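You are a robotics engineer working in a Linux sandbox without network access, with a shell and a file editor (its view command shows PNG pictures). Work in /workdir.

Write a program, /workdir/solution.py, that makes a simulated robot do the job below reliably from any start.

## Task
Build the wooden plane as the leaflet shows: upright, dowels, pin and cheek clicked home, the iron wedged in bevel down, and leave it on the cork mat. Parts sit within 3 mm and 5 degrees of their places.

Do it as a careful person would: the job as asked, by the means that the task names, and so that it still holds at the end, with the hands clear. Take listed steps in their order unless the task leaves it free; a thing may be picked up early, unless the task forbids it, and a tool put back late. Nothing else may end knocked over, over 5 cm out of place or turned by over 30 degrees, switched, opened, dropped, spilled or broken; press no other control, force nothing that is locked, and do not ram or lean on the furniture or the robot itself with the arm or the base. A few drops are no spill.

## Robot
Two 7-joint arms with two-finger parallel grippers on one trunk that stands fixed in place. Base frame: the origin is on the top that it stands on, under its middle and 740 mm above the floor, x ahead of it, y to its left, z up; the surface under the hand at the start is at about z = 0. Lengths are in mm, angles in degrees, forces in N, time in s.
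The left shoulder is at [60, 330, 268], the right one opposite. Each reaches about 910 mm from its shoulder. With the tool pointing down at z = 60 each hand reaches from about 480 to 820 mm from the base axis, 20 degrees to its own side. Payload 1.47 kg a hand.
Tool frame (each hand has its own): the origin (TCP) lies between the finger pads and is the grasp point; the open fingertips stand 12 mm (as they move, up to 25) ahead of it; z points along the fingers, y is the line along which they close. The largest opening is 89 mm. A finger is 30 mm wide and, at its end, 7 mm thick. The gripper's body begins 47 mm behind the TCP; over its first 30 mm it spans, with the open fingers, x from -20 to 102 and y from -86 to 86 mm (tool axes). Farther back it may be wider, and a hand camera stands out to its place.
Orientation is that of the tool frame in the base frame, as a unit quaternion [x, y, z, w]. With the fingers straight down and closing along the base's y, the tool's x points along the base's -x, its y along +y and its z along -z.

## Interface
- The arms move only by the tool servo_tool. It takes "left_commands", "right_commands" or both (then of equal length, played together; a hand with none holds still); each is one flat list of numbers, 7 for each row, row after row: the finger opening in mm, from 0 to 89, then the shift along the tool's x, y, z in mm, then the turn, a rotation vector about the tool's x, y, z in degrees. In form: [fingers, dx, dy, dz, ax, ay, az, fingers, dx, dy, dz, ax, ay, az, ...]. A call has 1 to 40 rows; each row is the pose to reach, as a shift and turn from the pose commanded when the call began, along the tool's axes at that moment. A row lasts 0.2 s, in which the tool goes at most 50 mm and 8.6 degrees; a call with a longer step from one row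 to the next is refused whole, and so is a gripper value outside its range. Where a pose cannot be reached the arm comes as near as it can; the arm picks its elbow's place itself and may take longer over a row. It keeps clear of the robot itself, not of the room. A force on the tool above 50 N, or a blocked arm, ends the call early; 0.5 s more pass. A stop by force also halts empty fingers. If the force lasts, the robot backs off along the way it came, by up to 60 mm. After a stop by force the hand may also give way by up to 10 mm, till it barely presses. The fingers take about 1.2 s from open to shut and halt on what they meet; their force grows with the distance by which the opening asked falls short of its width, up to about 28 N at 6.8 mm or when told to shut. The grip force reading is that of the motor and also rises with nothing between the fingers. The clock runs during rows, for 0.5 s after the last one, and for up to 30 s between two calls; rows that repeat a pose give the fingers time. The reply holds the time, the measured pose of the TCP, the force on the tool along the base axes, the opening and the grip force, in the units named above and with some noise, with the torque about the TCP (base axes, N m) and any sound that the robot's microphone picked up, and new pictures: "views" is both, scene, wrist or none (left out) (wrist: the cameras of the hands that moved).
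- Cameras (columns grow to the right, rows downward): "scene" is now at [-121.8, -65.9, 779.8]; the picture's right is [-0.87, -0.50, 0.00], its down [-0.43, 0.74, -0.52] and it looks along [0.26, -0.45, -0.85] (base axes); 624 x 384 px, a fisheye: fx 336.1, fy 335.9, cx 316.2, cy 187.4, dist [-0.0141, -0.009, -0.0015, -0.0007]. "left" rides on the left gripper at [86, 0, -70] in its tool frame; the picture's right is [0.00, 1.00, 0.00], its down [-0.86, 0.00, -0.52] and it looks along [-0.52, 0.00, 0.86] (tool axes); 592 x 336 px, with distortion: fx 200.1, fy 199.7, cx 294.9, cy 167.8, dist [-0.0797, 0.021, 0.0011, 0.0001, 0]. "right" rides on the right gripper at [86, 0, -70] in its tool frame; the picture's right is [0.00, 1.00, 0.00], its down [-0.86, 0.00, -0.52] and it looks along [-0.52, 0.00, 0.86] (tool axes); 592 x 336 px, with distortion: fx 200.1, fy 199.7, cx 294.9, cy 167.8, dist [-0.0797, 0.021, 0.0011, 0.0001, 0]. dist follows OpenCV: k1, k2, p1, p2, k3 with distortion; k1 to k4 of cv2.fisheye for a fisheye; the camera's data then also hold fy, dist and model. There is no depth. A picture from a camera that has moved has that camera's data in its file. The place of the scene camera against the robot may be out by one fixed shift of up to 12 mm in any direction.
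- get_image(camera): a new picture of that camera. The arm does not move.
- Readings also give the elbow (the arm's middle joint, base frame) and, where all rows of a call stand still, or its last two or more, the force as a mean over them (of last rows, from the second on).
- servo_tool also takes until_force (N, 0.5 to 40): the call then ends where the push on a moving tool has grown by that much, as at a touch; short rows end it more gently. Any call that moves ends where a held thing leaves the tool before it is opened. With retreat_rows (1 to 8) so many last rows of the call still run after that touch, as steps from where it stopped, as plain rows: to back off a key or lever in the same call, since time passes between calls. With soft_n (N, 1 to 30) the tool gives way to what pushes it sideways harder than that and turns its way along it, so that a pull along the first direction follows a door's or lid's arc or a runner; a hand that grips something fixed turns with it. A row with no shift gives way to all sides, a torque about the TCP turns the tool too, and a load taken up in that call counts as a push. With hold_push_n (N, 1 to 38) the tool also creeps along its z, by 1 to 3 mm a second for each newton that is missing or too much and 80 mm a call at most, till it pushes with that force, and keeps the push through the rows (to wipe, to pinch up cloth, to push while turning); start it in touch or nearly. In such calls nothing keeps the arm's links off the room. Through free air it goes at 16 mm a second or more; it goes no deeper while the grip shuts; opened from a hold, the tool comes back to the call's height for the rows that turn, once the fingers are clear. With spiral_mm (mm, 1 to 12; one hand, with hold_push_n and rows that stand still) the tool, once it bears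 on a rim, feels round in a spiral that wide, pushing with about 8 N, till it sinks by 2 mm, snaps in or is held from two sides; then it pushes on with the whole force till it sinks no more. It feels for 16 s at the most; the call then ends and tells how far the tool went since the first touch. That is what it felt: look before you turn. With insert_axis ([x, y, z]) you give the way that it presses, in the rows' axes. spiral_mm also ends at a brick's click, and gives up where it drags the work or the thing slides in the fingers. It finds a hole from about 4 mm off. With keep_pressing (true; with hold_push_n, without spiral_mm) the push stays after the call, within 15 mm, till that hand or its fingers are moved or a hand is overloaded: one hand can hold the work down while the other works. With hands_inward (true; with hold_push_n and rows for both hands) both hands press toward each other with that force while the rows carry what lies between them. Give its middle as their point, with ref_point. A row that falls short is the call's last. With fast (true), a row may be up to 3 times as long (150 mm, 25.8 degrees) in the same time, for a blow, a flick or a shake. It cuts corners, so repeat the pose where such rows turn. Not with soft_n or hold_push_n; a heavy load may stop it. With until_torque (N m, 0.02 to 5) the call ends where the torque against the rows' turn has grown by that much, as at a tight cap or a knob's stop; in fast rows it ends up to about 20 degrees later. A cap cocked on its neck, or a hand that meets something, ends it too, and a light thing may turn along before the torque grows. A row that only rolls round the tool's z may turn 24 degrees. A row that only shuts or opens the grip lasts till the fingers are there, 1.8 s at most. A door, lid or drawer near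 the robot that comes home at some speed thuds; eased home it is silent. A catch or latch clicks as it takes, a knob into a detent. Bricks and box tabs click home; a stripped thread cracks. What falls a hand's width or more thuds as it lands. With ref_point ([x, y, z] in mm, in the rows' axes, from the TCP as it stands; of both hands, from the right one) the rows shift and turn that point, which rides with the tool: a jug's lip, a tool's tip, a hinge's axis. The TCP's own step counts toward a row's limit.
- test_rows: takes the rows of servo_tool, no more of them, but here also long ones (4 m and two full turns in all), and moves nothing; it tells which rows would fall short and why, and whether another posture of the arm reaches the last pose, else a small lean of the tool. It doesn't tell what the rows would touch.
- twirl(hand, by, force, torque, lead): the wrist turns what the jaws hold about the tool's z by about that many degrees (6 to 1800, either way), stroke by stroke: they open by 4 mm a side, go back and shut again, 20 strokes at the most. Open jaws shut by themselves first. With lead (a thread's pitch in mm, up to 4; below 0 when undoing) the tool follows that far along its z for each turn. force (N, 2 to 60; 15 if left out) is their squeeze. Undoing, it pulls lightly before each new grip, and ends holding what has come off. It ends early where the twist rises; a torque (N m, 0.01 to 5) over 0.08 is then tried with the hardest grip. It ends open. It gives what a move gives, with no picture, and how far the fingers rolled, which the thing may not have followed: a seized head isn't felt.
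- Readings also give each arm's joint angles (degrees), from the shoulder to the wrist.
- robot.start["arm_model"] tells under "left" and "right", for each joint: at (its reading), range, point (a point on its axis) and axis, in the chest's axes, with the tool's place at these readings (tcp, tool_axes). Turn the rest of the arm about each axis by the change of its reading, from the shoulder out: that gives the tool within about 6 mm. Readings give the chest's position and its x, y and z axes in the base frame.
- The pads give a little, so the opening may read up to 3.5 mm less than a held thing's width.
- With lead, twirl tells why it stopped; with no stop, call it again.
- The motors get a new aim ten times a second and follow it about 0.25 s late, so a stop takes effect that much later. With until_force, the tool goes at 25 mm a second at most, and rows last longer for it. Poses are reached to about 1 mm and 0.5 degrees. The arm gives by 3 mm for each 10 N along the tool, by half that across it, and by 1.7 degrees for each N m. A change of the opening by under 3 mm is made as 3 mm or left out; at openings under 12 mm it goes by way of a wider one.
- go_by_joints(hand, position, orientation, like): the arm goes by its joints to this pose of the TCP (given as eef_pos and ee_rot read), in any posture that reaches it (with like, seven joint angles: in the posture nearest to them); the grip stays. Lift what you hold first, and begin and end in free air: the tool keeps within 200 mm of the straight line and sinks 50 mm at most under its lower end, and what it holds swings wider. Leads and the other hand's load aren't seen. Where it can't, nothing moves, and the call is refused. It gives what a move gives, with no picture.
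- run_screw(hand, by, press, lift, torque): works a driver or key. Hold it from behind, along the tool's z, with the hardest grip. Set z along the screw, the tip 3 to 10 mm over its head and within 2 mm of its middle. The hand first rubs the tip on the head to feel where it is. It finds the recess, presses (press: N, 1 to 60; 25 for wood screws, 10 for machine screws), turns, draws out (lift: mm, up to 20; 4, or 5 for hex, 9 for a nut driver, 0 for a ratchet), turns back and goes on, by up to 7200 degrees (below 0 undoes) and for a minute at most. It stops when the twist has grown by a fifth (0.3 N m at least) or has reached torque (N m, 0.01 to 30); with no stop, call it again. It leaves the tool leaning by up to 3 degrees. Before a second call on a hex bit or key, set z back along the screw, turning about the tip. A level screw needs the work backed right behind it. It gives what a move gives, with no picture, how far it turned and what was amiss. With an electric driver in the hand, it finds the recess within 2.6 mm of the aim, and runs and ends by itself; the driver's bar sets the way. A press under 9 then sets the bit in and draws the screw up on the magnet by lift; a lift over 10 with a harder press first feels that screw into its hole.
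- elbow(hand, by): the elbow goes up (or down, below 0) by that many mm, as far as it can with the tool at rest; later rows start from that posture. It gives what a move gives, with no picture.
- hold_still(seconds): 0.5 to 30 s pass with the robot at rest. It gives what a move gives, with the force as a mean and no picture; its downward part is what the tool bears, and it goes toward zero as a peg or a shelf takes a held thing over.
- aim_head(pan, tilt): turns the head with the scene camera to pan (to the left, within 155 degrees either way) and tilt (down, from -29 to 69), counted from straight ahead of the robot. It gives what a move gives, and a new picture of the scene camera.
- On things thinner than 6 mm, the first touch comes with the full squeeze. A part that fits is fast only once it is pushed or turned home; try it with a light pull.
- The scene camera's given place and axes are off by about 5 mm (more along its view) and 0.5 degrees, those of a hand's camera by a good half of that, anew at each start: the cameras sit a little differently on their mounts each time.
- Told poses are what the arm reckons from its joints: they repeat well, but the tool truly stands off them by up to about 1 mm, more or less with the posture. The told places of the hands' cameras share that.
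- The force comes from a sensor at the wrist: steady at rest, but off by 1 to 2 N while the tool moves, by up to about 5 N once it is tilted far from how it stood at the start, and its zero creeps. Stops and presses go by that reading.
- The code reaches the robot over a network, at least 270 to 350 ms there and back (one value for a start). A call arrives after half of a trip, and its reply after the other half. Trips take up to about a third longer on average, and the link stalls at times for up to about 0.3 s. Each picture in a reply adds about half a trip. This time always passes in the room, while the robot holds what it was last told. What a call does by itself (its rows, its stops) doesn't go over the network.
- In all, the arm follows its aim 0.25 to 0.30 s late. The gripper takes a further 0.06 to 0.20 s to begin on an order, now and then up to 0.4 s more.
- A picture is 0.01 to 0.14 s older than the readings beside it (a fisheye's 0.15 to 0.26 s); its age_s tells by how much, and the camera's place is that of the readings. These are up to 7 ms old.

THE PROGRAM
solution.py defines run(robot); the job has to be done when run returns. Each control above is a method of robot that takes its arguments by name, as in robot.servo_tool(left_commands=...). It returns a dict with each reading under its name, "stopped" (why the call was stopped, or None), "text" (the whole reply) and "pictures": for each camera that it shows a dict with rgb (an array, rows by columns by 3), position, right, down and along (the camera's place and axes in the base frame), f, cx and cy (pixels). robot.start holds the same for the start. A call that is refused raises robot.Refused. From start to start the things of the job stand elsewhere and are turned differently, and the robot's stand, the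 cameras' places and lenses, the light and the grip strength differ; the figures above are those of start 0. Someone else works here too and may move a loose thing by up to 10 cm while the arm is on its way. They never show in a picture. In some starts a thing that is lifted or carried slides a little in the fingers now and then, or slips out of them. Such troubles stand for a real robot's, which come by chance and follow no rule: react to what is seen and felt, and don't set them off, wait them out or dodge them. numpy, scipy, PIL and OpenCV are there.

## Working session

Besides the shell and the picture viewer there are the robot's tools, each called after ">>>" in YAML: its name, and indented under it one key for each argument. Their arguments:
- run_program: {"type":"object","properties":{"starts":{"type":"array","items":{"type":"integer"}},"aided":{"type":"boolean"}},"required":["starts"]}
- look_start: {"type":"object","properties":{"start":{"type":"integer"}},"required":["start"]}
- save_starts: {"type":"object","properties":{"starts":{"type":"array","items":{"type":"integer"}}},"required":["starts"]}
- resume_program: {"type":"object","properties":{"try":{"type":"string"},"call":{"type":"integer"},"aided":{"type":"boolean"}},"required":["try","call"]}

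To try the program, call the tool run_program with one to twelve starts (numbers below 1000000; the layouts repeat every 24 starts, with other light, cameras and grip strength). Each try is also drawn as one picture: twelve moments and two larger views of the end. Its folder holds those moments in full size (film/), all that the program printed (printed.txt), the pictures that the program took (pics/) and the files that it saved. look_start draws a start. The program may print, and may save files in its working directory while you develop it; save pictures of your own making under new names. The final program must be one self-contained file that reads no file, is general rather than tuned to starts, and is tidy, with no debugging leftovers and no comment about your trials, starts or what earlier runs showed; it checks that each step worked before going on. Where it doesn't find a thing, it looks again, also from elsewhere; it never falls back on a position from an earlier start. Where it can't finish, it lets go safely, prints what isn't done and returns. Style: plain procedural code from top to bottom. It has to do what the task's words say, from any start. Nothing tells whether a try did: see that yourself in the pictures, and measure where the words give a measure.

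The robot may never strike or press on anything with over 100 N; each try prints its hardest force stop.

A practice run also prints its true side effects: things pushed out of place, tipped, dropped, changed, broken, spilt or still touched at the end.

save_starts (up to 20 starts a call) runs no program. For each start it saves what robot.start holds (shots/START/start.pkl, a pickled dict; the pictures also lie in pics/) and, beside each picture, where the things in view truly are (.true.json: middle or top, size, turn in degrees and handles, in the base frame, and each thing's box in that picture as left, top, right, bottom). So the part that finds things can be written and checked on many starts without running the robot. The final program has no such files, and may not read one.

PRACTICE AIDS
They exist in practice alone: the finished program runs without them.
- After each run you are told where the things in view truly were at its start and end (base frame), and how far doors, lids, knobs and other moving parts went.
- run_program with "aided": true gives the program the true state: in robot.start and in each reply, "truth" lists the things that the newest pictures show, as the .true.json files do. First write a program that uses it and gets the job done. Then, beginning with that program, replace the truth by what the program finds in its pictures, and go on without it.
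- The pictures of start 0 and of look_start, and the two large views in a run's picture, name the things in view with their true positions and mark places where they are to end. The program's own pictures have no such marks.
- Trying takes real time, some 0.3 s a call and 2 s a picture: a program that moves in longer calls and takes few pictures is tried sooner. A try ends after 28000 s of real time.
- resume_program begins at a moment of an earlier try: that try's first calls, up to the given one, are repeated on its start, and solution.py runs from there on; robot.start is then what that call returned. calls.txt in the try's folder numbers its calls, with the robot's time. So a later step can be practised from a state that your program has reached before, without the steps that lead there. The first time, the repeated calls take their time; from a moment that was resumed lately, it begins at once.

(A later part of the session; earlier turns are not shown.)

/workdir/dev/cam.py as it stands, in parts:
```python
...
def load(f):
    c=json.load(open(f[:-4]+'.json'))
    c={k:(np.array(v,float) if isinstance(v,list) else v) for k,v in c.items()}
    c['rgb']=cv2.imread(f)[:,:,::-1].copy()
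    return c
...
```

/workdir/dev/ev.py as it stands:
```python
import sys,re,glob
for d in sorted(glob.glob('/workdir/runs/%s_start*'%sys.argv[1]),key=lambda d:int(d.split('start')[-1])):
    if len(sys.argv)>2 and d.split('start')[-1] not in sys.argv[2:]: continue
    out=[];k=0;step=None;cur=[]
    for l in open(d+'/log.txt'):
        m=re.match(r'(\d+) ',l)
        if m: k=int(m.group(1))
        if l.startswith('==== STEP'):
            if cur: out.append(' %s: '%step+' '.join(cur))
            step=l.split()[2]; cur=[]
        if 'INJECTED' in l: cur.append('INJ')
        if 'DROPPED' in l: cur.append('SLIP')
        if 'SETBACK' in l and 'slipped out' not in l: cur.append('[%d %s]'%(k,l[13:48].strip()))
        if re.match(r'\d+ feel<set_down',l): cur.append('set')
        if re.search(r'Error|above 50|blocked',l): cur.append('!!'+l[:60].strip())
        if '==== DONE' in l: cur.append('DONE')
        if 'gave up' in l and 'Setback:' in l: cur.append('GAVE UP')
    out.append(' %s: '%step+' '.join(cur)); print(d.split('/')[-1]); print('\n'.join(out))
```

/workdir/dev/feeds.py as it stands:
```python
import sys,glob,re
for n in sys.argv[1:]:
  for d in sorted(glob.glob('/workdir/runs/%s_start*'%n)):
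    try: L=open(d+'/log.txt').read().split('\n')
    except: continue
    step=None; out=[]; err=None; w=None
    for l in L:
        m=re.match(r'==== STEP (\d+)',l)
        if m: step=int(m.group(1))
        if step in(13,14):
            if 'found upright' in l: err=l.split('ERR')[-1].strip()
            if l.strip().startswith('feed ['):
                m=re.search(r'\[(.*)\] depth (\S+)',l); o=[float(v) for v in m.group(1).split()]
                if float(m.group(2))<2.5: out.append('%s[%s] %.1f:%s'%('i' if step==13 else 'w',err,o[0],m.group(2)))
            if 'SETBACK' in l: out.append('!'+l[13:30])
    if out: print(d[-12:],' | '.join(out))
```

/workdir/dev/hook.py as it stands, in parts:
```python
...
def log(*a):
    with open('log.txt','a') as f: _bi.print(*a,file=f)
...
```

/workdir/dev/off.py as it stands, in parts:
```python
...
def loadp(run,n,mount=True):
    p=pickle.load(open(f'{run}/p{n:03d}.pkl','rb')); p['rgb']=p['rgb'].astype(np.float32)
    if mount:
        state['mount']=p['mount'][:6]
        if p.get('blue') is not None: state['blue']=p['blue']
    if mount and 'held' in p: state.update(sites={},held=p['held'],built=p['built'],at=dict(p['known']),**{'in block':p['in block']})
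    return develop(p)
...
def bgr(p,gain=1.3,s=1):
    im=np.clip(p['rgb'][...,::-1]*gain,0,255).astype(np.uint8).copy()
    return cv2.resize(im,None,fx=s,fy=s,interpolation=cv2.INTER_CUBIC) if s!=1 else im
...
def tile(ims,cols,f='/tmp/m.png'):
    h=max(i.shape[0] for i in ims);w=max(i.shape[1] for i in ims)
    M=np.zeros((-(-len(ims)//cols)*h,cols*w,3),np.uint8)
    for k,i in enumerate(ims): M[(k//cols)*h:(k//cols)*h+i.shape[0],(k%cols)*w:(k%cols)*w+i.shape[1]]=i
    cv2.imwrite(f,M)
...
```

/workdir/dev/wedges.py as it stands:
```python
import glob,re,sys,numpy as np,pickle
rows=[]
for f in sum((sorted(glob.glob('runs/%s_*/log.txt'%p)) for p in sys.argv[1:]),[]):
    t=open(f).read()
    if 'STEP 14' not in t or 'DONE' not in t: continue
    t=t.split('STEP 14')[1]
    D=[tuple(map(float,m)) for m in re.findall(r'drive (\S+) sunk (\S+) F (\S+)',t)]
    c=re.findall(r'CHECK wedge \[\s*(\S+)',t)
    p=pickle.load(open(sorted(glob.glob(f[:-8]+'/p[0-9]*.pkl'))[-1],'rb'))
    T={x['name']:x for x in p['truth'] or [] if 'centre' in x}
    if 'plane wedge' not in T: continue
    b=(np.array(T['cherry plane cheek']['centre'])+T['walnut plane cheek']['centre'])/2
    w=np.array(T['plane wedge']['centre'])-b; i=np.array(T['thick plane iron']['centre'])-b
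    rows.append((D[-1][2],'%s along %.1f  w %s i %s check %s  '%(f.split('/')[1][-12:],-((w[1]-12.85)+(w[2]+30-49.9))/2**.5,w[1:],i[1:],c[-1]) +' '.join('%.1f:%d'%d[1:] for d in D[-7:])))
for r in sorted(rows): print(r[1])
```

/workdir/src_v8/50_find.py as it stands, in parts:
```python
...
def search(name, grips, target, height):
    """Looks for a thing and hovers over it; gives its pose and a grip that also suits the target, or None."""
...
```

>>> run_program:
  starts: [225,226,227,228,229,230,231,232,233,234,235,236]
  aided: true

```text
start 225: the program ran to its end; ended at 837 s after 413 calls; force stops 0; side effects: none; picture: runs/065_start225/film.png
truly, at the start (base frame, mm): cork mat top [165.0, -330.0, 4.0], turned -90.0 degrees; cherry plane cheek middle [168.0, -338.0, 9.0], turned -98.0 degrees; heel block middle [171.0, -124.0, 20.0], turned -88.0 degrees; toe block middle [45.0, -143.0, 20.0], turned -98.0 degrees; thick plane iron middle [234.0, -553.0, 18.0], turned -94.0 degrees; plane wedge middle [164.0, -548.0, 21.0], turned -94.0 degrees; plane dowel middle [303.0, -40.0, 36.0], turned -105.0 degrees; plane dowel middle [294.0, -73.0, 36.0], turned -105.0 degrees; plane dowel middle [277.0, -139.0, 36.0], turned -105.0 degrees; plane dowel middle [268.0, -172.0, 36.0], turned -105.0 degrees; brass cross pin middle [285.0, -106.0, 36.0], turned -105.0 degrees; walnut plane cheek middle [24.0, -581.0, 5.0], turned -75.0 degrees; ribbed rest middle [199.0, -550.0, 8.0], turned -94.0 degrees; dowel block middle [285.0, -106.0, 12.0], turned -105.0 degrees; raised panel middle [225.0, 108.0, 9.0], turned -90.0 degrees; wooden plane leaflet middle [464.0, -370.0, 133.0], turned -96.0 degrees
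truly, at the end (base frame, mm): cork mat top [165.0, -330.0, 4.0], turned -90.0 degrees; cherry plane cheek middle [278.0, -336.0, 30.0], turned -90.0 degrees; heel block middle [253.0, -298.0, 30.0], turned -90.0 degrees; toe block middle [253.0, -397.0, 30.0], turned -90.0 degrees; thick plane iron middle [254.0, -316.0, 47.0], turned -90.0 degrees; plane wedge middle [254.0, -322.0, 51.0], turned -90.0 degrees; plane dowel middle [252.0, -264.0, 28.0], turned -90.0 degrees; brass cross pin middle [252.0, -343.0, 39.0], turned -90.0 degrees; walnut plane cheek middle [229.0, -336.0, 30.0], turned -90.0 degrees; wooden plane leaflet middle [464.0, -370.0, 133.0], turned -96.0 degrees; dowel block middle [289.0, -107.0, 12.0], turned -106.0 degrees; ribbed rest middle [199.0, -550.0, 8.0], turned -94.0 degrees; panelled door leaflet middle [479.0, 420.0, 133.0], turned -90.0 degrees; raised panel middle [225.0, 200.0, 9.0], turned -90.0 degrees; raised panel middle [225.0, 108.0, 9.0], turned -90.0 degrees

start 226: the program ran to its end; ended at 812 s after 418 calls; force stops 0; side effects: none; picture: runs/065_start226/film.png
truly, at the start (base frame, mm): cork mat top [165.0, -330.0, 4.0], turned -90.0 degrees; cherry plane cheek middle [182.0, -325.0, 9.0], turned -104.0 degrees; heel block middle [180.0, -80.0, 20.0], turned -77.0 degrees; toe block middle [28.0, -119.0, 20.0], turned -86.0 degrees; thick plane iron middle [331.0, -570.0, 18.0], turned -104.0 degrees; plane wedge middle [263.0, -554.0, 21.0], turned -104.0 degrees; plane dowel middle [283.0, -74.0, 36.0], turned -88.0 degrees; plane dowel middle [286.0, -142.0, 36.0], turned -88.0 degrees; plane dowel middle [287.0, -176.0, 36.0], turned -88.0 degrees; brass cross pin middle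 [285.0, -108.0, 36.0], turned -88.0 degrees; walnut plane cheek middle [8.0, -569.0, 5.0], turned -78.0 degrees; wooden plane leaflet middle [465.0, -246.0, 133.0], turned -98.0 degrees; dowel block middle [285.0, -108.0, 12.0], turned -88.0 degrees; raised panel middle [225.0, 108.0, 9.0], turned -90.0 degrees; ribbed rest middle [297.0, -562.0, 8.0], turned -104.0 degrees; raised panel middle [225.0, 200.0, 9.0], turned -90.0 degrees
truly, at the end (base frame, mm): cork mat top [165.0, -330.0, 4.0], turned -90.0 degrees; cherry plane cheek middle [277.0, -335.0, 30.0], turned -90.0 degrees; heel block middle [253.0, -297.0, 30.0], turned -90.0 degrees; toe block middle [252.0, -396.0, 30.0], turned -90.0 degrees; thick plane iron middle [253.0, -315.0, 47.0], turned -90.0 degrees; plane wedge middle [253.0, -322.0, 50.0], turned -89.0 degrees; brass cross pin middle [251.0, -342.0, 39.0], turned -90.0 degrees; walnut plane cheek middle [228.0, -335.0, 30.0], turned -90.0 degrees; wooden plane leaflet middle [465.0, -246.0, 133.0], turned -98.0 degrees; dowel block middle [285.0, -108.0, 12.0], turned -88.0 degrees; ribbed rest middle [297.0, -562.0, 8.0], turned -104.0 degrees; panelled door leaflet middle [479.0, 420.0, 133.0], turned -90.0 degrees; raised panel middle [225.0, 200.0, 9.0], turned -90.0 degrees; raised panel middle [225.0, 108.0, 9.0], turned -90.0 degrees

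start 227: the program ran to its end; ended at 834 s after 401 calls; force stops 0; side effects: none; picture: runs/065_start227/film.png
truly, at the start (base frame, mm): cork mat top [165.0, -330.0, 4.0], turned -90.0 degrees; cherry plane cheek middle [186.0, -331.0, 9.0], turned -88.0 degrees; heel block middle [166.0, -93.0, 20.0], turned -108.0 degrees; toe block middle [74.0, -80.0, 20.0], turned -77.0 degrees; thick plane iron middle [261.0, -550.0, 18.0], turned -87.0 degrees; plane wedge middle [191.0, -554.0, 21.0], turned -87.0 degrees; plane dowel middle [305.0, -45.0, 36.0], turned -94.0 degrees; plane dowel middle [303.0, -79.0, 36.0], turned -94.0 degrees; plane dowel middle [298.0, -147.0, 36.0], turned -94.0 degrees; plane dowel middle [296.0, -181.0, 36.0], turned -94.0 degrees; brass cross pin middle [301.0, -113.0, 36.0], turned -94.0 degrees; walnut plane cheek middle [57.0, -589.0, 5.0], turned -71.0 degrees; ribbed rest middle [226.0, -552.0, 8.0], turned -87.0 degrees; dowel block middle [301.0, -113.0, 12.0], turned -94.0 degrees; wooden plane leaflet middle [475.0, -302.0, 133.0], turned -98.0 degrees; raised panel middle [225.0, 108.0, 9.0], turned -90.0 degrees
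truly, at the end (base frame, mm): cork mat top [165.0, -330.0, 4.0], turned -90.0 degrees; cherry plane cheek middle [278.0, -332.0, 31.0], turned -90.0 degrees; heel block middle [253.0, -294.0, 30.0], turned -90.0 degrees; toe block middle [253.0, -393.0, 30.0], turned -90.0 degrees; thick plane iron middle [254.0, -313.0, 46.0], turned -90.0 degrees; plane wedge middle [253.0, -318.0, 51.0], turned -90.0 degrees; plane dowel middle [252.0, -260.0, 28.0], turned -90.0 degrees; plane dowel middle [252.0, -306.0, 21.0], turned -90.0 degrees; plane dowel middle [252.0, -386.0, 19.0], turned -90.0 degrees; plane dowel middle [252.0, -408.0, 35.0], turned -90.0 degrees; brass cross pin middle [252.0, -339.0, 39.0], turned -90.0 degrees; walnut plane cheek middle [229.0, -332.0, 31.0], turned -90.0 degrees; wooden plane leaflet middle [475.0, -302.0, 133.0], turned -98.0 degrees; dowel block middle [300.0, -114.0, 12.0], turned -95.0 degrees; ribbed rest middle [226.0, -552.0, 8.0], turned -87.0 degrees; panelled door leaflet middle [479.0, 420.0, 133.0], turned -90.0 degrees

start 228: the program ran to its end; ended at 1253 s after 601 calls; force stops 0; side effects: none; picture: runs/065_start228/film.png
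truly, at the start (base frame, mm): cork mat top [165.0, -330.0, 4.0], turned -90.0 degrees; cherry plane cheek middle [200.0, -341.0, 9.0], turned -84.0 degrees; heel block middle [159.0, -123.0, 20.0], turned -84.0 degrees; toe block middle [1.0, -148.0, 20.0], turned -110.0 degrees; thick plane iron middle [225.0, -541.0, 18.0], turned -73.0 degrees; plane wedge middle [159.0, -562.0, 21.0], turned -73.0 degrees; plane dowel middle [241.0, -38.0, 36.0], turned -93.0 degrees; plane dowel middle [239.0, -72.0, 36.0], turned -93.0 degrees; plane dowel middle [236.0, -140.0, 36.0], turned -93.0 degrees; plane dowel middle [234.0, -174.0, 36.0], turned -93.0 degrees; brass cross pin middle [237.0, -106.0, 36.0], turned -93.0 degrees; walnut plane cheek middle [21.0, -584.0, 5.0], turned -76.0 degrees; wooden plane leaflet middle [461.0, -220.0, 133.0], turned -77.0 degrees; ribbed rest middle [192.0, -551.0, 8.0], turned -73.0 degrees; dowel block middle [237.0, -106.0, 12.0], turned -93.0 degrees; raised panel middle [225.0, 108.0, 9.0], turned -90.0 degrees
truly, at the end (base frame, mm): cork mat top [165.0, -330.0, 4.0], turned -90.0 degrees; cherry plane cheek middle [277.0, -335.0, 30.0], turned -91.0 degrees; heel block middle [253.0, -296.0, 30.0], turned -91.0 degrees; toe block middle [252.0, -395.0, 30.0], turned -91.0 degrees; thick plane iron middle [253.0, -314.0, 47.0], turned -91.0 degrees; plane wedge middle [252.0, -321.0, 50.0], turned -91.0 degrees; brass cross pin middle [251.0, -341.0, 39.0], turned -91.0 degrees; walnut plane cheek middle [228.0, -334.0, 30.0], turned -91.0 degrees; wooden plane leaflet middle [461.0, -220.0, 133.0], turned -77.0 degrees; dowel block middle [243.0, -107.0, 12.0], turned -92.0 degrees; ribbed rest middle [193.0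, -551.0, 8.0], turned -73.0 degrees; panelled door leaflet middle [479.0, 420.0, 133.0], turned -90.0 degrees; raised panel middle [225.0, 200.0, 9.0], turned -90.0 degrees; raised panel middle [225.0, 108.0, 9.0], turned -90.0 degrees

start 229: the program ran to its end; ended at 779 s after 417 calls; force stops 0; side effects: none; picture: runs/065_start229/film.png
truly, at the start (base frame, mm): cork mat top [165.0, -330.0, 4.0], turned -90.0 degrees; cherry plane cheek middle [201.0, -338.0, 9.0], turned -90.0 degrees; heel block middle [191.0, -128.0, 20.0], turned -91.0 degrees; toe block middle [88.0, -105.0, 20.0], turned -75.0 degrees; thick plane iron middle [277.0, -573.0, 18.0], turned -111.0 degrees; plane dowel middle [263.0, -23.0, 36.0], turned -84.0 degrees; plane dowel middle [266.0, -57.0, 36.0], turned -84.0 degrees; plane dowel middle [273.0, -125.0, 36.0], turned -84.0 degrees; plane dowel middle [276.0, -158.0, 36.0], turned -84.0 degrees; brass cross pin middle [270.0, -91.0, 36.0], turned -84.0 degrees; walnut plane cheek middle [4.0, -565.0, 5.0], turned -102.0 degrees; wooden plane leaflet middle [475.0, -253.0, 133.0], turned -90.0 degrees; dowel block middle [270.0, -91.0, 12.0], turned -84.0 degrees; ribbed rest middle [245.0, -561.0, 8.0], turned -111.0 degrees; raised panel middle [225.0, 108.0, 9.0], turned -90.0 degrees; raised panel middle [225.0, 200.0, 9.0], turned -90.0 degrees
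truly, at the end (base frame, mm): cork mat top [165.0, -330.0, 4.0], turned -90.0 degrees; cherry plane cheek middle [277.0, -336.0, 31.0], turned -90.0 degrees; heel block middle [252.0, -297.0, 30.0], turned -90.0 degrees; toe block middle [252.0, -397.0, 31.0], turned -90.0 degrees; thick plane iron middle [252.0, -316.0, 46.0], turned -90.0 degrees; plane wedge middle [253.0, -325.0, 48.0], turned -90.0 degrees; plane dowel middle [251.0, -263.0, 29.0], turned -90.0 degrees; plane dowel middle [251.0, -309.0, 21.0], turned -90.0 degrees; plane dowel middle [251.0, -390.0, 20.0], turned -90.0 degrees; plane dowel middle [251.0, -411.0, 36.0], turned -90.0 degrees; brass cross pin middle [251.0, -342.0, 40.0], turned -90.0 degrees; walnut plane cheek middle [228.0, -335.0, 31.0], turned -90.0 degrees; wooden plane leaflet middle [475.0, -253.0, 133.0], turned -90.0 degrees; ribbed rest middle [245.0, -561.0, 8.0], turned -111.0 degrees; dowel block middle [271.0, -91.0, 12.0], turned -85.0 degrees; panelled door leaflet middle [479.0, 420.0, 133.0], turned -90.0 degrees

start 230: the program ran to its end; ended at 824 s after 418 calls; force stops 0; side effects: none; picture: runs/065_start230/film.png
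truly, at the start (base frame, mm): cork mat top [165.0, -330.0, 4.0], turned -90.0 degrees; cherry plane cheek middle [187.0, -329.0, 9.0], turned -98.0 degrees; heel block middle [166.0, -74.0, 20.0], turned -69.0 degrees; toe block middle [31.0, -143.0, 20.0], turned -113.0 degrees; thick plane iron middle [219.0, -569.0, 18.0], turned -86.0 degrees; plane wedge middle [149.0, -574.0, 21.0], turned -86.0 degrees; plane dowel middle [253.0, -39.0, 36.0], turned -73.0 degrees; plane dowel middle [263.0, -71.0, 36.0], turned -73.0 degrees; plane dowel middle [283.0, -136.0, 36.0], turned -73.0 degrees; plane dowel middle [293.0, -169.0, 36.0], turned -73.0 degrees; brass cross pin middle [273.0, -104.0, 36.0], turned -73.0 degrees; walnut plane cheek middle [38.0, -569.0, 5.0], turned -100.0 degrees; ribbed rest middle [184.0, -571.0, 8.0], turned -86.0 degrees; wooden plane leaflet middle [448.0, -228.0, 133.0], turned -88.0 degrees; dowel block middle [273.0, -104.0, 12.0], turned -73.0 degrees; raised panel middle [225.0, 108.0, 9.0], turned -90.0 degrees
truly, at the end (base frame, mm): cork mat top [165.0, -330.0, 4.0], turned -90.0 degrees; cherry plane cheek middle [277.0, -335.0, 30.0], turned -90.0 degrees; heel block middle [253.0, -297.0, 30.0], turned -90.0 degrees; toe block middle [252.0, -396.0, 30.0], turned -90.0 degrees; thick plane iron middle [253.0, -314.0, 47.0], turned -90.0 degrees; plane wedge middle [254.0, -322.0, 49.0], turned -91.0 degrees; brass cross pin middle [251.0, -342.0, 39.0], turned -90.0 degrees; walnut plane cheek middle [228.0, -335.0, 30.0], turned -90.0 degrees; wooden plane leaflet middle [448.0, -228.0, 133.0], turned -88.0 degrees; dowel block middle [275.0, -103.0, 12.0], turned -73.0 degrees; ribbed rest middle [184.0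, -571.0, 8.0], turned -86.0 degrees; panelled door leaflet middle [479.0, 420.0, 133.0], turned -90.0 degrees; raised panel middle [225.0, 200.0, 9.0], turned -90.0 degrees; raised panel middle [225.0, 108.0, 9.0], turned -90.0 degrees

start 231: the program ran to its end; ended at 769 s after 407 calls; force stops 0; side effects: none; picture: runs/065_start231/film.png
truly, at the start (base frame, mm): cork mat top [165.0, -330.0, 4.0], turned -90.0 degrees; cherry plane cheek middle [216.0, -337.0, 9.0], turned -91.0 degrees; heel block middle [156.0, -82.0, 20.0], turned -100.0 degrees; toe block middle [48.0, -126.0, 20.0], turned -64.0 degrees; thick plane iron middle [233.0, -602.0, 18.0], turned -119.0 degrees; plane wedge middle [171.0, -568.0, 21.0], turned -119.0 degrees; plane dowel middle [255.0, -1.0, 36.0], turned -90.0 degrees; plane dowel middle [255.0, -35.0, 36.0], turned -90.0 degrees; plane dowel middle [255.0, -103.0, 36.0], turned -90.0 degrees; plane dowel middle [255.0, -137.0, 36.0], turned -90.0 degrees; brass cross pin middle [255.0, -69.0, 36.0], turned -90.0 degrees; walnut plane cheek middle [-9.0, -564.0, 5.0], turned -86.0 degrees; ribbed rest middle [202.0, -585.0, 8.0], turned -119.0 degrees; wooden plane leaflet middle [468.0, -262.0, 133.0], turned -87.0 degrees; dowel block middle [255.0, -69.0, 12.0], turned -90.0 degrees; raised panel middle [225.0, 108.0, 9.0], turned -90.0 degrees
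truly, at the end (base frame, mm): cork mat top [165.0, -330.0, 4.0], turned -90.0 degrees; cherry plane cheek middle [278.0, -337.0, 30.0], turned -90.0 degrees; heel block middle [254.0, -299.0, 30.0], turned -90.0 degrees; toe block middle [253.0, -398.0, 30.0], turned -90.0 degrees; thick plane iron middle [255.0, -316.0, 47.0], turned -90.0 degrees; plane wedge middle [255.0, -324.0, 49.0], turned -90.0 degrees; brass cross pin middle [252.0, -343.0, 39.0], turned -90.0 degrees; walnut plane cheek middle [229.0, -336.0, 30.0], turned -90.0 degrees; wooden plane leaflet middle [468.0, -262.0, 133.0], turned -87.0 degrees; dowel block middle [256.0, -69.0, 12.0], turned -90.0 degrees; ribbed rest middle [202.0, -585.0, 8.0], turned -119.0 degrees; panelled door leaflet middle [479.0, 420.0, 133.0], turned -90.0 degrees; raised panel middle [225.0, 200.0, 9.0], turned -90.0 degrees; raised panel middle [225.0, 108.0, 9.0], turned -90.0 degrees

start 232: the program ran to its end; ended at 820 s after 403 calls; force stops 0; side effects: none; picture: runs/065_start232/film.png
truly, at the start (base frame, mm): cork mat top [165.0, -330.0, 4.0], turned -90.0 degrees; cherry plane cheek middle [213.0, -336.0, 9.0], turned -95.0 degrees; heel block middle [172.0, -92.0, 20.0], turned -78.0 degrees; toe block middle [39.0, -109.0, 20.0], turned -115.0 degrees; thick plane iron middle [229.0, -575.0, 18.0], turned -70.0 degrees; plane wedge middle [163.0, -598.0, 21.0], turned -70.0 degrees; plane dowel middle [261.0, -15.0, 36.0], turned -87.0 degrees; plane dowel middle [263.0, -49.0, 36.0], turned -87.0 degrees; plane dowel middle [267.0, -117.0, 36.0], turned -87.0 degrees; plane dowel middle [269.0, -151.0, 36.0], turned -87.0 degrees; brass cross pin middle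 [265.0, -83.0, 36.0], turned -87.0 degrees; walnut plane cheek middle [8.0, -561.0, 5.0], turned -79.0 degrees; dowel block middle [265.0, -83.0, 12.0], turned -87.0 degrees; ribbed rest middle [196.0, -587.0, 8.0], turned -70.0 degrees; wooden plane leaflet middle [444.0, -347.0, 133.0], turned -85.0 degrees; raised panel middle [225.0, 108.0, 9.0], turned -90.0 degrees
truly, at the end (base frame, mm): cork mat top [165.0, -330.0, 4.0], turned -90.0 degrees; cherry plane cheek middle [277.0, -336.0, 30.0], turned -90.0 degrees; heel block middle [253.0, -298.0, 30.0], turned -90.0 degrees; toe block middle [252.0, -397.0, 30.0], turned -90.0 degrees; thick plane iron middle [253.0, -315.0, 47.0], turned -90.0 degrees; plane wedge middle [253.0, -323.0, 50.0], turned -90.0 degrees; plane dowel middle [252.0, -264.0, 28.0], turned -90.0 degrees; plane dowel middle [251.0, -310.0, 20.0], turned -90.0 degrees; plane dowel middle [251.0, -390.0, 18.0], turned -90.0 degrees; plane dowel middle [251.0, -412.0, 34.0], turned -90.0 degrees; brass cross pin middle [251.0, -343.0, 39.0], turned -90.0 degrees; walnut plane cheek middle [228.0, -336.0, 30.0], turned -90.0 degrees; wooden plane leaflet middle [444.0, -347.0, 133.0], turned -85.0 degrees; dowel block middle [270.0, -83.0, 12.0], turned -84.0 degrees; ribbed rest middle [196.0, -587.0, 8.0], turned -70.0 degrees; panelled door leaflet middle [479.0, 420.0, 133.0], turned -90.0 degrees

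start 233: the program ran to its end; ended at 711 s after 355 calls; force stops 0; side effects: none; picture: runs/065_start233/film.png
truly, at the start (base frame, mm): cork mat top [165.0, -330.0, 4.0], turned -90.0 degrees; cherry plane cheek middle [176.0, -333.0, 9.0], turned -91.0 degrees; heel block middle [151.0, -97.0, 20.0], turned -85.0 degrees; toe block middle [50.0, -145.0, 20.0], turned -71.0 degrees; thick plane iron middle [254.0, -583.0, 18.0], turned -86.0 degrees; plane wedge middle [184.0, -587.0, 21.0], turned -86.0 degrees; plane dowel middle [290.0, -5.0, 36.0], turned -94.0 degrees; plane dowel middle [288.0, -39.0, 36.0], turned -94.0 degrees; plane dowel middle [283.0, -106.0, 36.0], turned -94.0 degrees; plane dowel middle [281.0, -140.0, 36.0], turned -94.0 degrees; brass cross pin middle [286.0, -73.0, 36.0], turned -94.0 degrees; walnut plane cheek middle [95.0, -604.0, 5.0], turned -90.0 degrees; dowel block middle [286.0, -73.0, 12.0], turned -94.0 degrees; ribbed rest middle [219.0, -585.0, 8.0], turned -86.0 degrees; raised panel middle [225.0, 108.0, 9.0], turned -90.0 degrees; wooden plane leaflet middle [465.0, -400.0, 133.0], turned -105.0 degrees
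truly, at the end (base frame, mm): cork mat top [165.0, -330.0, 4.0], turned -90.0 degrees; cherry plane cheek middle [276.0, -334.0, 30.0], turned -89.0 degrees; heel block middle [251.0, -296.0, 30.0], turned -89.0 degrees; toe block middle [252.0, -395.0, 30.0], turned -89.0 degrees; thick plane iron middle [251.0, -313.0, 47.0], turned -89.0 degrees; plane wedge middle [252.0, -321.0, 50.0], turned -89.0 degrees; brass cross pin middle [250.0, -341.0, 39.0], turned -89.0 degrees; walnut plane cheek middle [227.0, -334.0, 30.0], turned -89.0 degrees; wooden plane leaflet middle [465.0, -400.0, 133.0], turned -105.0 degrees; dowel block middle [283.0, -72.0, 12.0], turned -94.0 degrees; ribbed rest middle [219.0, -585.0, 8.0], turned -86.0 degrees; panelled door leaflet middle [479.0, 420.0, 133.0], turned -90.0 degrees; raised panel middle [225.0, 200.0, 9.0], turned -90.0 degrees; raised panel middle [225.0, 108.0, 9.0], turned -90.0 degrees

start 234: the program ran to its end; ended at 762 s after 369 calls; force stops 0; side effects: none; picture: runs/065_start234/film.png
truly, at the start (base frame, mm): cork mat top [165.0, -330.0, 4.0], turned -90.0 degrees; cherry plane cheek middle [217.0, -320.0, 9.0], turned -86.0 degrees; heel block middle [145.0, -77.0, 20.0], turned -97.0 degrees; toe block middle [4.0, -153.0, 20.0], turned -106.0 degrees; thick plane iron middle [266.0, -576.0, 18.0], turned -67.0 degrees; plane wedge middle [202.0, -604.0, 21.0], turned -67.0 degrees; plane dowel middle [238.0, -40.0, 36.0], turned -83.0 degrees; plane dowel middle [242.0, -74.0, 36.0], turned -83.0 degrees; plane dowel middle [250.0, -141.0, 36.0], turned -83.0 degrees; plane dowel middle [255.0, -175.0, 36.0], turned -83.0 degrees; brass cross pin middle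 [246.0, -107.0, 36.0], turned -83.0 degrees; walnut plane cheek middle [64.0, -616.0, 5.0], turned -72.0 degrees; wooden plane leaflet middle [476.0, -197.0, 133.0], turned -87.0 degrees; dowel block middle [246.0, -107.0, 12.0], turned -83.0 degrees; ribbed rest middle [234.0, -590.0, 8.0], turned -67.0 degrees; raised panel middle [225.0, 108.0, 9.0], turned -90.0 degrees
truly, at the end (base frame, mm): cork mat top [165.0, -330.0, 4.0], turned -90.0 degrees; cherry plane cheek middle [278.0, -333.0, 30.0], turned -90.0 degrees; heel block middle [253.0, -296.0, 30.0], turned -90.0 degrees; toe block middle [254.0, -395.0, 30.0], turned -90.0 degrees; thick plane iron middle [253.0, -313.0, 47.0], turned -90.0 degrees; plane wedge middle [254.0, -322.0, 48.0], turned -89.0 degrees; plane dowel middle [251.0, -262.0, 28.0], turned -90.0 degrees; plane dowel middle [252.0, -308.0, 20.0], turned -90.0 degrees; plane dowel middle [252.0, -388.0, 18.0], turned 90.0 degrees; plane dowel middle [252.0, -410.0, 34.0], turned 90.0 degrees; brass cross pin middle [252.0, -340.0, 39.0], turned -90.0 degrees; walnut plane cheek middle [229.0, -334.0, 31.0], turned -90.0 degrees; wooden plane leaflet middle [476.0, -197.0, 133.0], turned -87.0 degrees; dowel block middle [244.0, -108.0, 12.0], turned -83.0 degrees; ribbed rest middle [234.0, -590.0, 8.0], turned -67.0 degrees; panelled door leaflet middle [479.0, 420.0, 133.0], turned -90.0 degrees

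start 235: the program ran to its end; ended at 811 s after 394 calls; force stops 0; side effects: none; picture: runs/065_start235/film.png
truly, at the start (base frame, mm): cork mat top [165.0, -330.0, 4.0], turned -90.0 degrees; cherry plane cheek middle [204.0, -331.0, 9.0], turned -103.0 degrees; heel block middle [175.0, -110.0, 20.0], turned -68.0 degrees; toe block middle [57.0, -132.0, 20.0], turned -83.0 degrees; thick plane iron middle [267.0, -596.0, 18.0], turned -93.0 degrees; plane wedge middle [197.0, -593.0, 21.0], turned -93.0 degrees; plane dowel middle [269.0, -34.0, 36.0], turned -88.0 degrees; plane dowel middle [271.0, -68.0, 36.0], turned -88.0 degrees; plane dowel middle [273.0, -136.0, 36.0], turned -88.0 degrees; plane dowel middle [274.0, -170.0, 36.0], turned -88.0 degrees; brass cross pin middle [272.0, -102.0, 36.0], turned -88.0 degrees; walnut plane cheek middle [90.0, -577.0, 5.0], turned -83.0 degrees; dowel block middle [272.0, -102.0, 12.0], turned -88.0 degrees; ribbed rest middle [232.0, -595.0, 8.0], turned -93.0 degrees; raised panel middle [225.0, 108.0, 9.0], turned -90.0 degrees; wooden plane leaflet middle [456.0, -329.0, 133.0], turned -101.0 degrees
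truly, at the end (base frame, mm): cork mat top [165.0, -330.0, 4.0], turned -90.0 degrees; cherry plane cheek middle [277.0, -335.0, 30.0], turned -90.0 degrees; heel block middle [252.0, -297.0, 30.0], turned -90.0 degrees; toe block middle [253.0, -396.0, 30.0], turned -90.0 degrees; thick plane iron middle [252.0, -315.0, 47.0], turned -90.0 degrees; plane wedge middle [252.0, -322.0, 50.0], turned -89.0 degrees; plane dowel middle [250.0, -263.0, 28.0], turned -90.0 degrees; plane dowel middle [251.0, -309.0, 20.0], turned -90.0 degrees; plane dowel middle [251.0, -389.0, 18.0], turned -90.0 degrees; plane dowel middle [251.0, -411.0, 34.0], turned -90.0 degrees; brass cross pin middle [251.0, -342.0, 39.0], turned -90.0 degrees; walnut plane cheek middle [228.0, -335.0, 30.0], turned -90.0 degrees; wooden plane leaflet middle [456.0, -329.0, 133.0], turned -101.0 degrees; dowel block middle [275.0, -102.0, 12.0], turned -88.0 degrees; ribbed rest middle [232.0, -595.0, 8.0], turned -93.0 degrees; panelled door leaflet middle [479.0, 420.0, 133.0], turned -90.0 degrees

start 236: the program ran to its end; ended at 848 s after 423 calls; force stops 0; side effects: none; picture: runs/065_start236/film.png
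truly, at the start (base frame, mm): cork mat top [165.0, -330.0, 4.0], turned -90.0 degrees; cherry plane cheek middle [223.0, -337.0, 9.0], turned -90.0 degrees; heel block middle [142.0, -88.0, 20.0], turned -80.0 degrees; toe block middle [46.0, -113.0, 20.0], turned -73.0 degrees; thick plane iron middle [240.0, -545.0, 18.0], turned -69.0 degrees; brass cross pin middle [228.0, -59.0, 36.0], turned -81.0 degrees; walnut plane cheek middle [6.0, -558.0, 5.0], turned -103.0 degrees; wooden plane leaflet middle [467.0, -374.0, 133.0], turned -106.0 degrees; dowel block middle [228.0, -59.0, 12.0], turned -81.0 degrees; ribbed rest middle [208.0, -557.0, 8.0], turned -69.0 degrees; raised panel middle [225.0, 108.0, 9.0], turned -90.0 degrees; raised panel middle [225.0, 200.0, 9.0], turned -90.0 degrees
truly, at the end (base frame, mm): cork mat top [165.0, -330.0, 4.0], turned -90.0 degrees; cherry plane cheek middle [276.0, -334.0, 30.0], turned -90.0 degrees; heel block middle [251.0, -296.0, 30.0], turned -90.0 degrees; toe block middle [251.0, -395.0, 30.0], turned -90.0 degrees; thick plane iron middle [251.0, -314.0, 47.0], turned -91.0 degrees; plane wedge middle [251.0, -320.0, 51.0], turned -90.0 degrees; brass cross pin middle [249.0, -340.0, 39.0], turned -90.0 degrees; walnut plane cheek middle [226.0, -333.0, 30.0], turned -90.0 degrees; wooden plane leaflet middle [467.0, -374.0, 133.0], turned -106.0 degrees; ribbed rest middle [209.0, -557.0, 8.0], turned -69.0 degrees; dowel block middle [227.0, -59.0, 12.0], turned -81.0 degrees; panelled door leaflet middle [479.0, 420.0, 133.0], turned -90.0 degrees; raised panel middle [225.0, 200.0, 9.0], turned -90.0 degrees; raised panel middle [225.0, 108.0, 9.0], turned -90.0 degrees
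```

```bash
cd /workdir && python dev/ev.py 065 2>&1 | cut -c1-260 | paste -sd' ' | sed 's/065_/\n/g'; python dev/wedges.py 065 2>&1 | cut -c1-200; python dev/feeds.py 065 | cut -c1-250; for s in 229 234; do grep -E "drive -?[0-9]|CHECK" runs/065_start$s/log.txt | tail -16 | paste -sd' ' | tr -s ' '; done
```

```text
start225  14: DONE 
start226  7: [190 the fingers met something on their]  14: DONE 
start227  8: SLIP  14: DONE 
start228  1: [32 the fingers did not close on the pa]  8: SLIP SLIP set SLIP  11: [461 the body did not roll onto its sole]  14: DONE 
start229  9: [262 the fingers met something on their]  14: DONE 
start230  1: [31 the fingers met something on their]  14: DONE 
start231  7: [187 the fingers did not close on the pa]  14: DONE 
start232  11: [274 the body did not roll onto its sole]  14: DONE 
start233  14: DONE 
start234  14: DONE 
start235  14: DONE 
start236  14: DONE
065_start230 along 0.5  w [13. 19.] i [21. 17.] check 4.31  -2.9:4 -2.4:5 -1.3:5 -0.1:4 0.6:7 1.1:7 1.9:11
065_start234 along 2.7  w [11.5 17.5] i [20.5 16.5] check 4.26  -2.1:3 -1.4:3 -0.8:6 -0.4:8 0.3:8 0.8:9 2.0:11
065_start226 along -0.2  w [13. 20.] i [20. 17.] check 4.04  -0.6:5 0.4:6 0.8:6 1.3:9 1.4:11 1.5:14 1.8:21
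065_start225 along -1.6  w [14. 21.] i [20. 17.] check 3.16  -0.9:4 -0.0:5 0.1:8 0.2:13 0.3:17 0.3:22 0.7:26
065_start233 along -0.2  w [13. 20.] i [21. 17.] check 3.24  -0.1:3 0.6:6 0.7:8 0.8:13 0.8:18 1.0:22 1.0:26
065_start229 along 3.7  w [10.5 17. ] i [19.5 15. ] check 7.64  -4.3:22 -3.8:23 -3.0:24 -1.9:25 -0.5:25 0.2:24 0.4:27
065_start235 along -0.2  w [13. 20.] i [20. 17.] check 3.48  0.1:4 0.6:8 0.8:9 1.0:13 1.0:17 1.1:23 1.2:27
065_start232 along -0.2  w [13. 20.] i [21. 17.] check 2.98  -0.2:6 0.3:7 0.5:8 0.9:14 1.1:19 1.1:23 1.2:27
065_start236 along -1.2  w [13.5 21. ] i [19.5 17. ] check 2.72  -0.4:4 0.2:7 0.3:14 0.4:18 0.4:18 0.5:24 0.6:28
065_start228 along -0.5  w [13.5 20. ] i [20.5 17. ] check 3.76  -0.0:6 0.5:10 0.7:12 0.8:16 1.0:19 1.0:24 1.1:28
065_start227 along -0.9  w [14. 20.] i [19. 15.] check -1.37  -1.4:15 -1.0:16 -0.4:15 0.4:18 0.6:21 0.8:24 0.9:29
065_start231 along 0.9  w [12.5 19. ] i [20.5 17. ] check 4.44  0.1:6 0.6:7 0.8:12 0.9:16 1.0:22 1.0:25 1.1:29
065_start225 w[[ 0.38 -1.84] -0.3] 0.0:0.9 | w[[ 0.38 -1.84] -0.3] 1.2:-1.0
065_start226 w[[ 0.9  -1.52] -0.3] 0.0:-1.8 | w[[ 0.9  -1.52] -0.3] 1.2:-1.7
065_start227 i[[0.52 0.14] 0.0] 0.0:-0.5 | i[[0.52 0.14] 0.0] 1.2:-0.2
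065_start228 w[[ 0.52 -0.58] -0.2] 0.0:-2.4 | w[[ 0.52 -0.58] -0.2] 1.2:-2.8
 drive -6.2 sunk -8.5 F 5.0 drive -4.9 sunk -8.0 F 7.3 drive -3.7 sunk -7.2 F 9.9 drive -2.4 sunk -6.8 F 10.8 drive -1.2 sunk -6.3 F 15.1 drive 0.1 sunk -5.7 F 15.8 drive 1.3 sunk -5.4 F 19.2 drive 2.6 sunk -5.0 F 20.1 drive 3.8 sunk -4.3 F 22.3 drive 5.1 sunk -3.8 F 23.3 drive 6.3 sunk -3.0 F 24.4 drive 7.6 sunk -1.9 F 25.0 drive 8.8 sunk -0.5 F 25.0 drive 10.1 sunk 0.2 F 24.6 drive 11.3 sunk 0.4 F 27.3 CHECK wedge [7.64 1.29 0. ] 0.77
 CHECK heel 0.96 CHECK toe 0.95 CHECK walnut 0.91 CHECK iron [-0.54 0.12 0. ] 0.75 drive -2.7 sunk -3.0 F 2.3 drive -1.5 sunk -2.1 F 3.7 drive -0.2 sunk -1.4 F 3.7 drive 1.0 sunk -0.8 F 6.1 drive 2.3 sunk -0.4 F 8.2 drive 3.5 sunk 0.3 F 8.1 drive 4.8 sunk 0.8 F 9.8 drive 6.0 sunk 2.0 F 11.8 CHECK wedge [4.26 0.26 0. ] 0.78
```

```bash
cd /workdir && cat dev/wedges.py; python - <<'E'
import json,glob
f=sorted(glob.glob('/workdir/shots/*/pics/*right*.true.json'))[:1]+sorted(glob.glob('/workdir/shots/*/pics/*scene*.true.json'))[:6]
seen=set()
for g in f:
    d=json.load(open(g))
    for t in (d if isinstance(d,list) else d.get('things',d)):
        if t['name'] not in seen and any(k in t['name'] for k in('wedge','iron','heel','pin','cheek','toe','dowel','rest')):
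            seen.add(t['name']); print(t)
E
```

```text
import glob,re,sys,numpy as np,pickle
rows=[]
for f in sum((sorted(glob.glob('runs/%s_*/log.txt'%p)) for p in sys.argv[1:]),[]):
    t=open(f).read()
    if 'STEP 14' not in t or 'DONE' not in t: continue
    t=t.split('STEP 14')[1]
    D=[tuple(map(float,m)) for m in re.findall(r'drive (\S+) sunk (\S+) F (\S+)',t)]
    c=re.findall(r'CHECK wedge \[\s*(\S+)',t)
    p=pickle.load(open(sorted(glob.glob(f[:-8]+'/p[0-9]*.pkl'))[-1],'rb'))
    T={x['name']:x for x in p['truth'] or [] if 'centre' in x}
    if 'plane wedge' not in T: continue
    b=(np.array(T['cherry plane cheek']['centre'])+T['walnut plane cheek']['centre'])/2
    w=np.array(T['plane wedge']['centre'])-b; i=np.array(T['thick plane iron']['centre'])-b
    rows.append((D[-1][2],'%s along %.1f  w %s i %s check %s  '%(f.split('/')[1][-12:],-((w[1]-12.85)+(w[2]+30-49.9))/2**.5,w[1:],i[1:],c[-1]) +' '.join('%.1f:%d'%d[1:] for d in D[-7:])))
for r in sorted(rows): print(r[1])
{'name': 'cherry plane cheek', 'centre': [193.0, -329.0, 9.0], 'size': [190.0, 52.0, 9.0], 'yaw': -100.0, 'tilt': 0, 'foot_top_z': [4.0, 13.0], 'box': [392, 149, 479, 184]}
{'name': 'heel block', 'centre': [172.0, -112.0, 20.0], 'size': [115.0, 52.0, 40.0], 'yaw': -115.0, 'tilt': 0, 'foot_top_z': [0.0, 40.0]}
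{'name': 'toe block', 'centre': [80.0, -119.0, 20.0], 'size': [67.0, 52.0, 40.0], 'yaw': -89.0, 'tilt': 0, 'foot_top_z': [0.0, 40.0]}
{'name': 'thick plane iron', 'centre': [243.0, -558.0, 18.0], 'size': [124.0, 38.0, 4.0], 'yaw': -104.0, 'tilt': 0, 'foot_top_z': [16.0, 20.0], 'box': [295, 178, 355, 203]}
{'name': 'plane wedge', 'centre': [175.0, -542.0, 21.0], 'size': [90.0, 38.0, 19.0], 'yaw': -104.0, 'tilt': 5, 'foot_top_z': [8.0, 35.0], 'box': [312, 149, 363, 179]}
{'name': 'plane dowel', 'centre': [280.0, -42.0, 36.0], 'size': [8.0, 8.0, 55.0], 'yaw': -89.0, 'tilt': 0, 'foot_top_z': [8.0, 63.0], 'box': [538, 202, 562, 216]}
{'name': 'brass cross pin', 'centre': [280.0, -110.0, 36.0], 'size': [10.0, 10.0, 55.0], 'yaw': -89.0, 'tilt': 0, 'foot_top_z': [8.0, 63.0], 'box': [510, 202, 531, 216]}
{'name': 'walnut plane cheek', 'centre': [22.0, -527.0, 5.0], 'size': [190.0, 52.0, 9.0], 'yaw': -72.0, 'tilt': 0, 'foot_top_z': [0.0, 9.0], 'box': [294, 42, 413, 109]}
{'name': 'dowel block', 'centre': [280.0, -110.0, 12.0], 'size': [164.0, 44.0, 24.0], 'yaw': -89.0, 'tilt': 0, 'foot_top_z': [0.0, 24.0], 'box': [468, 189, 553, 211]}
{'name': 'ribbed rest', 'centre': [209.0, -550.0, 8.0], 'size': [90.0, 140.0, 16.0], 'yaw': -104.0, 'tilt': 0, 'foot_top_z': [0.0, 16.0], 'box': [300, 139, 362, 205]}
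```

```bash
cd /workdir && cat > dev/play.py <<'E'
import glob,re,sys,numpy as np,pickle
np.set_printoptions(precision=2,suppress=True,linewidth=200)
rows=[];pre=[]
def rel(p):
    T={x['name']:x for x in p['truth'] or [] if 'centre' in x}
    if not all(k in T for k in('cherry plane cheek','walnut plane cheek','heel block','toe block')): return None,T
    b=(np.array(T['cherry plane cheek']['centre'])+T['walnut plane cheek']['centre'])/2
    return b,T
for f in sum((sorted(glob.glob('runs/%s_*/log.txt'%p)) for p in sys.argv[1:]),[]):
    t=open(f).read()
    if 'STEP 14' not in t or 'DONE' not in t: continue
    P=sorted(glob.glob(f[:-8]+'/p[0-9]*.pkl'))
    b,T=rel(pickle.load(open(P[-1],'rb')))
    if b is None or 'plane wedge' not in T: continue
    w=T['plane wedge']; i=T['thick plane iron']
    rows.append([w['centre'][1]-b[1],w['centre'][2],np.diff(w['foot_top_z'])[0],np.mean(w['foot_top_z']),w['tilt'],i['centre'][1]-b[1],np.mean(i['foot_top_z']),i['tilt'],T['heel block']['centre'][1]-b[1],T['toe block']['centre'][1]-b[1],T['brass cross pin']['centre'][1]-b[1] if 'brass cross pin' in T else np.nan,b[2]])
    m=re.search(r'look (\d+) search',t.split('STEP 14')[1])
    if m:
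        b,T=rel(pickle.load(open(f[:-8]+'/p%03d.pkl'%int(m.group(1)),'rb')))
        if b is not None and 'thick plane iron' in T: pre.append([T['heel block']['centre'][1]-b[1],T['toe block']['centre'][1]-b[1],T['thick plane iron']['centre'][1]-b[1],np.mean(T['thick plane iron']['foot_top_z']),T['thick plane iron']['tilt']])
R=np.array(rows); print(len(R),'wy wz wspan wmid wtilt iy imid itilt heel toe pin bz'); print(np.nanmean(R,0)); print(np.nanstd(R,0))
al=-((R[:,0]-12.85)+((R[:,1]+R[:,3])/2-49.9))/2**.5
for lo,hi in((-9,-.8),(-.8,.3),(.3,1.5),(1.5,9)):
    k=(al>lo)&(al<=hi); print(lo,hi,k.sum(),np.nanmean(R[k],0))
print(len(pre),'pre: heel toe iy imid itilt',np.mean(pre,0),np.std(pre,0))
E
python dev/play.py 05[2-9] 06[2-5]
```

```text
96 wy wz wspan wmid wtilt iy imid itilt heel toe pin bz
[ 13.05  49.91  81.33  49.96  50.34  20.18  46.48  44.97  37.94 -61.14  -6.81  30.06]
[0.67 0.65 0.51 0.61 0.52 0.43 0.23 0.17 0.31 0.33 0.31 0.21]
-9 -0.8 17 [ 13.94  50.71  80.94  50.65  49.94  19.88  46.29  44.82  37.88 -61.24  -6.82  30.12]
-0.8 0.3 57 [ 13.13  50.02  81.46  50.06  50.44  20.2   46.52  45.    38.01 -61.04  -6.85  30.01]
0.3 1.5 18 [ 12.36  49.17  81.33  49.33  50.5   20.36  46.58  45.    37.75 -61.31  -6.75  30.  ]
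1.5 9 4 [ 11.25  48.25  81.25  48.38  50.    20.25  46.38  45.    38.   -61.25  -6.5   30.75]
96 pre: heel toe iy imid itilt [ 37.76 -61.89  18.08  45.15  43.15] [0.39 0.32 0.33 0.23 0.35]
```

```bash
cd /workdir && cat dev/off.py | head -40; cat > dev/pinv.py <<'E'
exec(open('/workdir/dev/off.py').read())
import re
def last_on_bed(d):
    t=open(d+'/log.txt').read()
    if 'STEP 14' not in t or 'DONE' not in t: return None
    return int(re.findall(r'look (\d+) on_bed',t)[-1])
if __name__=='__main__':
    ims=[]
    for d in ['runs/065_start229','runs/065_start234','runs/065_start227','runs/065_start232','runs/064_start216','runs/064_start222']:
        p=loadp(d,last_on_bed(d)); im=bgr(p,1.3,2); ims.append(im[:480,380:800])
    tile(ims,3)
E
python dev/pinv.py; ls -t /tmp/*.png | head -2
```

```text
import glob,pickle,sys,numpy as np,cv2
for f in sorted(glob.glob('/workdir/src/[0-8]*.py')): exec(compile(open(f).read(),f,'exec'))
np.set_printoptions(precision=2,suppress=True,linewidth=170)
state['model']=pickle.load(open('/workdir/shots/0/start.pkl','rb'))['arm_model']['right']; state['chest']=np.array([0,0,268.]); state['mount']=np.zeros(6)
def loadp(run,n,mount=True):
    p=pickle.load(open(f'{run}/p{n:03d}.pkl','rb')); p['rgb']=p['rgb'].astype(np.float32)
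    if mount:
        state['mount']=p['mount'][:6]
        if p.get('blue') is not None: state['blue']=p['blue']
    if mount and 'held' in p: state.update(sites={},held=p['held'],built=p['built'],at=dict(p['known']),**{'in block':p['in block']})
    return develop(p)
def truth(start):
    import json
    T={}
    for c in ('scene','right','left'):
        for t in json.load(open(f'/workdir/shots/{start%24}/pics/000_{c}.true.json'))['things']: T[t['name']]=t
    return T
def bgr(p,gain=1.3,s=1):
    im=np.clip(p['rgb'][...,::-1]*gain,0,255).astype(np.uint8).copy()
    return cv2.resize(im,None,fx=s,fy=s,interpolation=cv2.INTER_CUBIC) if s!=1 else im
def dots(im,uv,s=1,c=(0,255,0),r=1):
    for u,v in np.reshape(uv,(-1,2)):
        if abs(u)<2000 and abs(v)<2000: cv2.circle(im,(int(round(((u+.5)*s-.5)*16)),int(round(((v+.5)*s-.5)*16))),int(r*16),c,-1,cv2.LINE_AA,4)
def tile(ims,cols,f='/tmp/m.png'):
    h=max(i.shape[0] for i in ims);w=max(i.shape[1] for i in ims)
    M=np.zeros((-(-len(ims)//cols)*h,cols*w,3),np.uint8)
    for k,i in enumerate(ims): M[(k//cols)*h:(k//cols)*h+i.shape[0],(k%cols)*w:(k%cols)*w+i.shape[1]]=i
    cv2.imwrite(f,M)
def hand_points(width):
    h=width/2
    pts=[(x,s*y,z) for s in(-1,1) for x,y,z in ((18,h+8,22),(-18,h+8,22),(20,h+42,-47),(-20,h+42,-47),(20,h+42,-77),(-20,h+42,-77),(102,25,-47),(105,25,-100),(38,55,-50),(-38,55,-50),(38,55,-130),(-38,55,-130))]
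    pts+=[(46*np.cos(a),46*np.sin(a),z) for a in np.radians(np.arange(0,360,30)) for z in(-150,-220,-295)]
    return np.array(pts)
def leaf_clear(t,P):
    L=inverse(flat(t['centre'][0],t['centre'][1],0,t['yaw'])); q=apply(L,P)
    face=(np.abs(q[:,1])-96.5+0.364*q[:,2])*0.94; end=np.abs(q[:,0])-210
    return np.min(np.where((face>0)&(end>0),np.hypot(face,end),np.maximum(face,end)))
def tp(t,c=(0,0)): return flat(t['centre'][0],t['centre'][1],0,t['yaw'])@shift(-c[0],-c[1],0)
def log(*a): print(*a)
state.update(at={},held=None,opening=89,**{'clear height':72,'in block':set()})
/tmp/m.png
/tmp/m2.png
```

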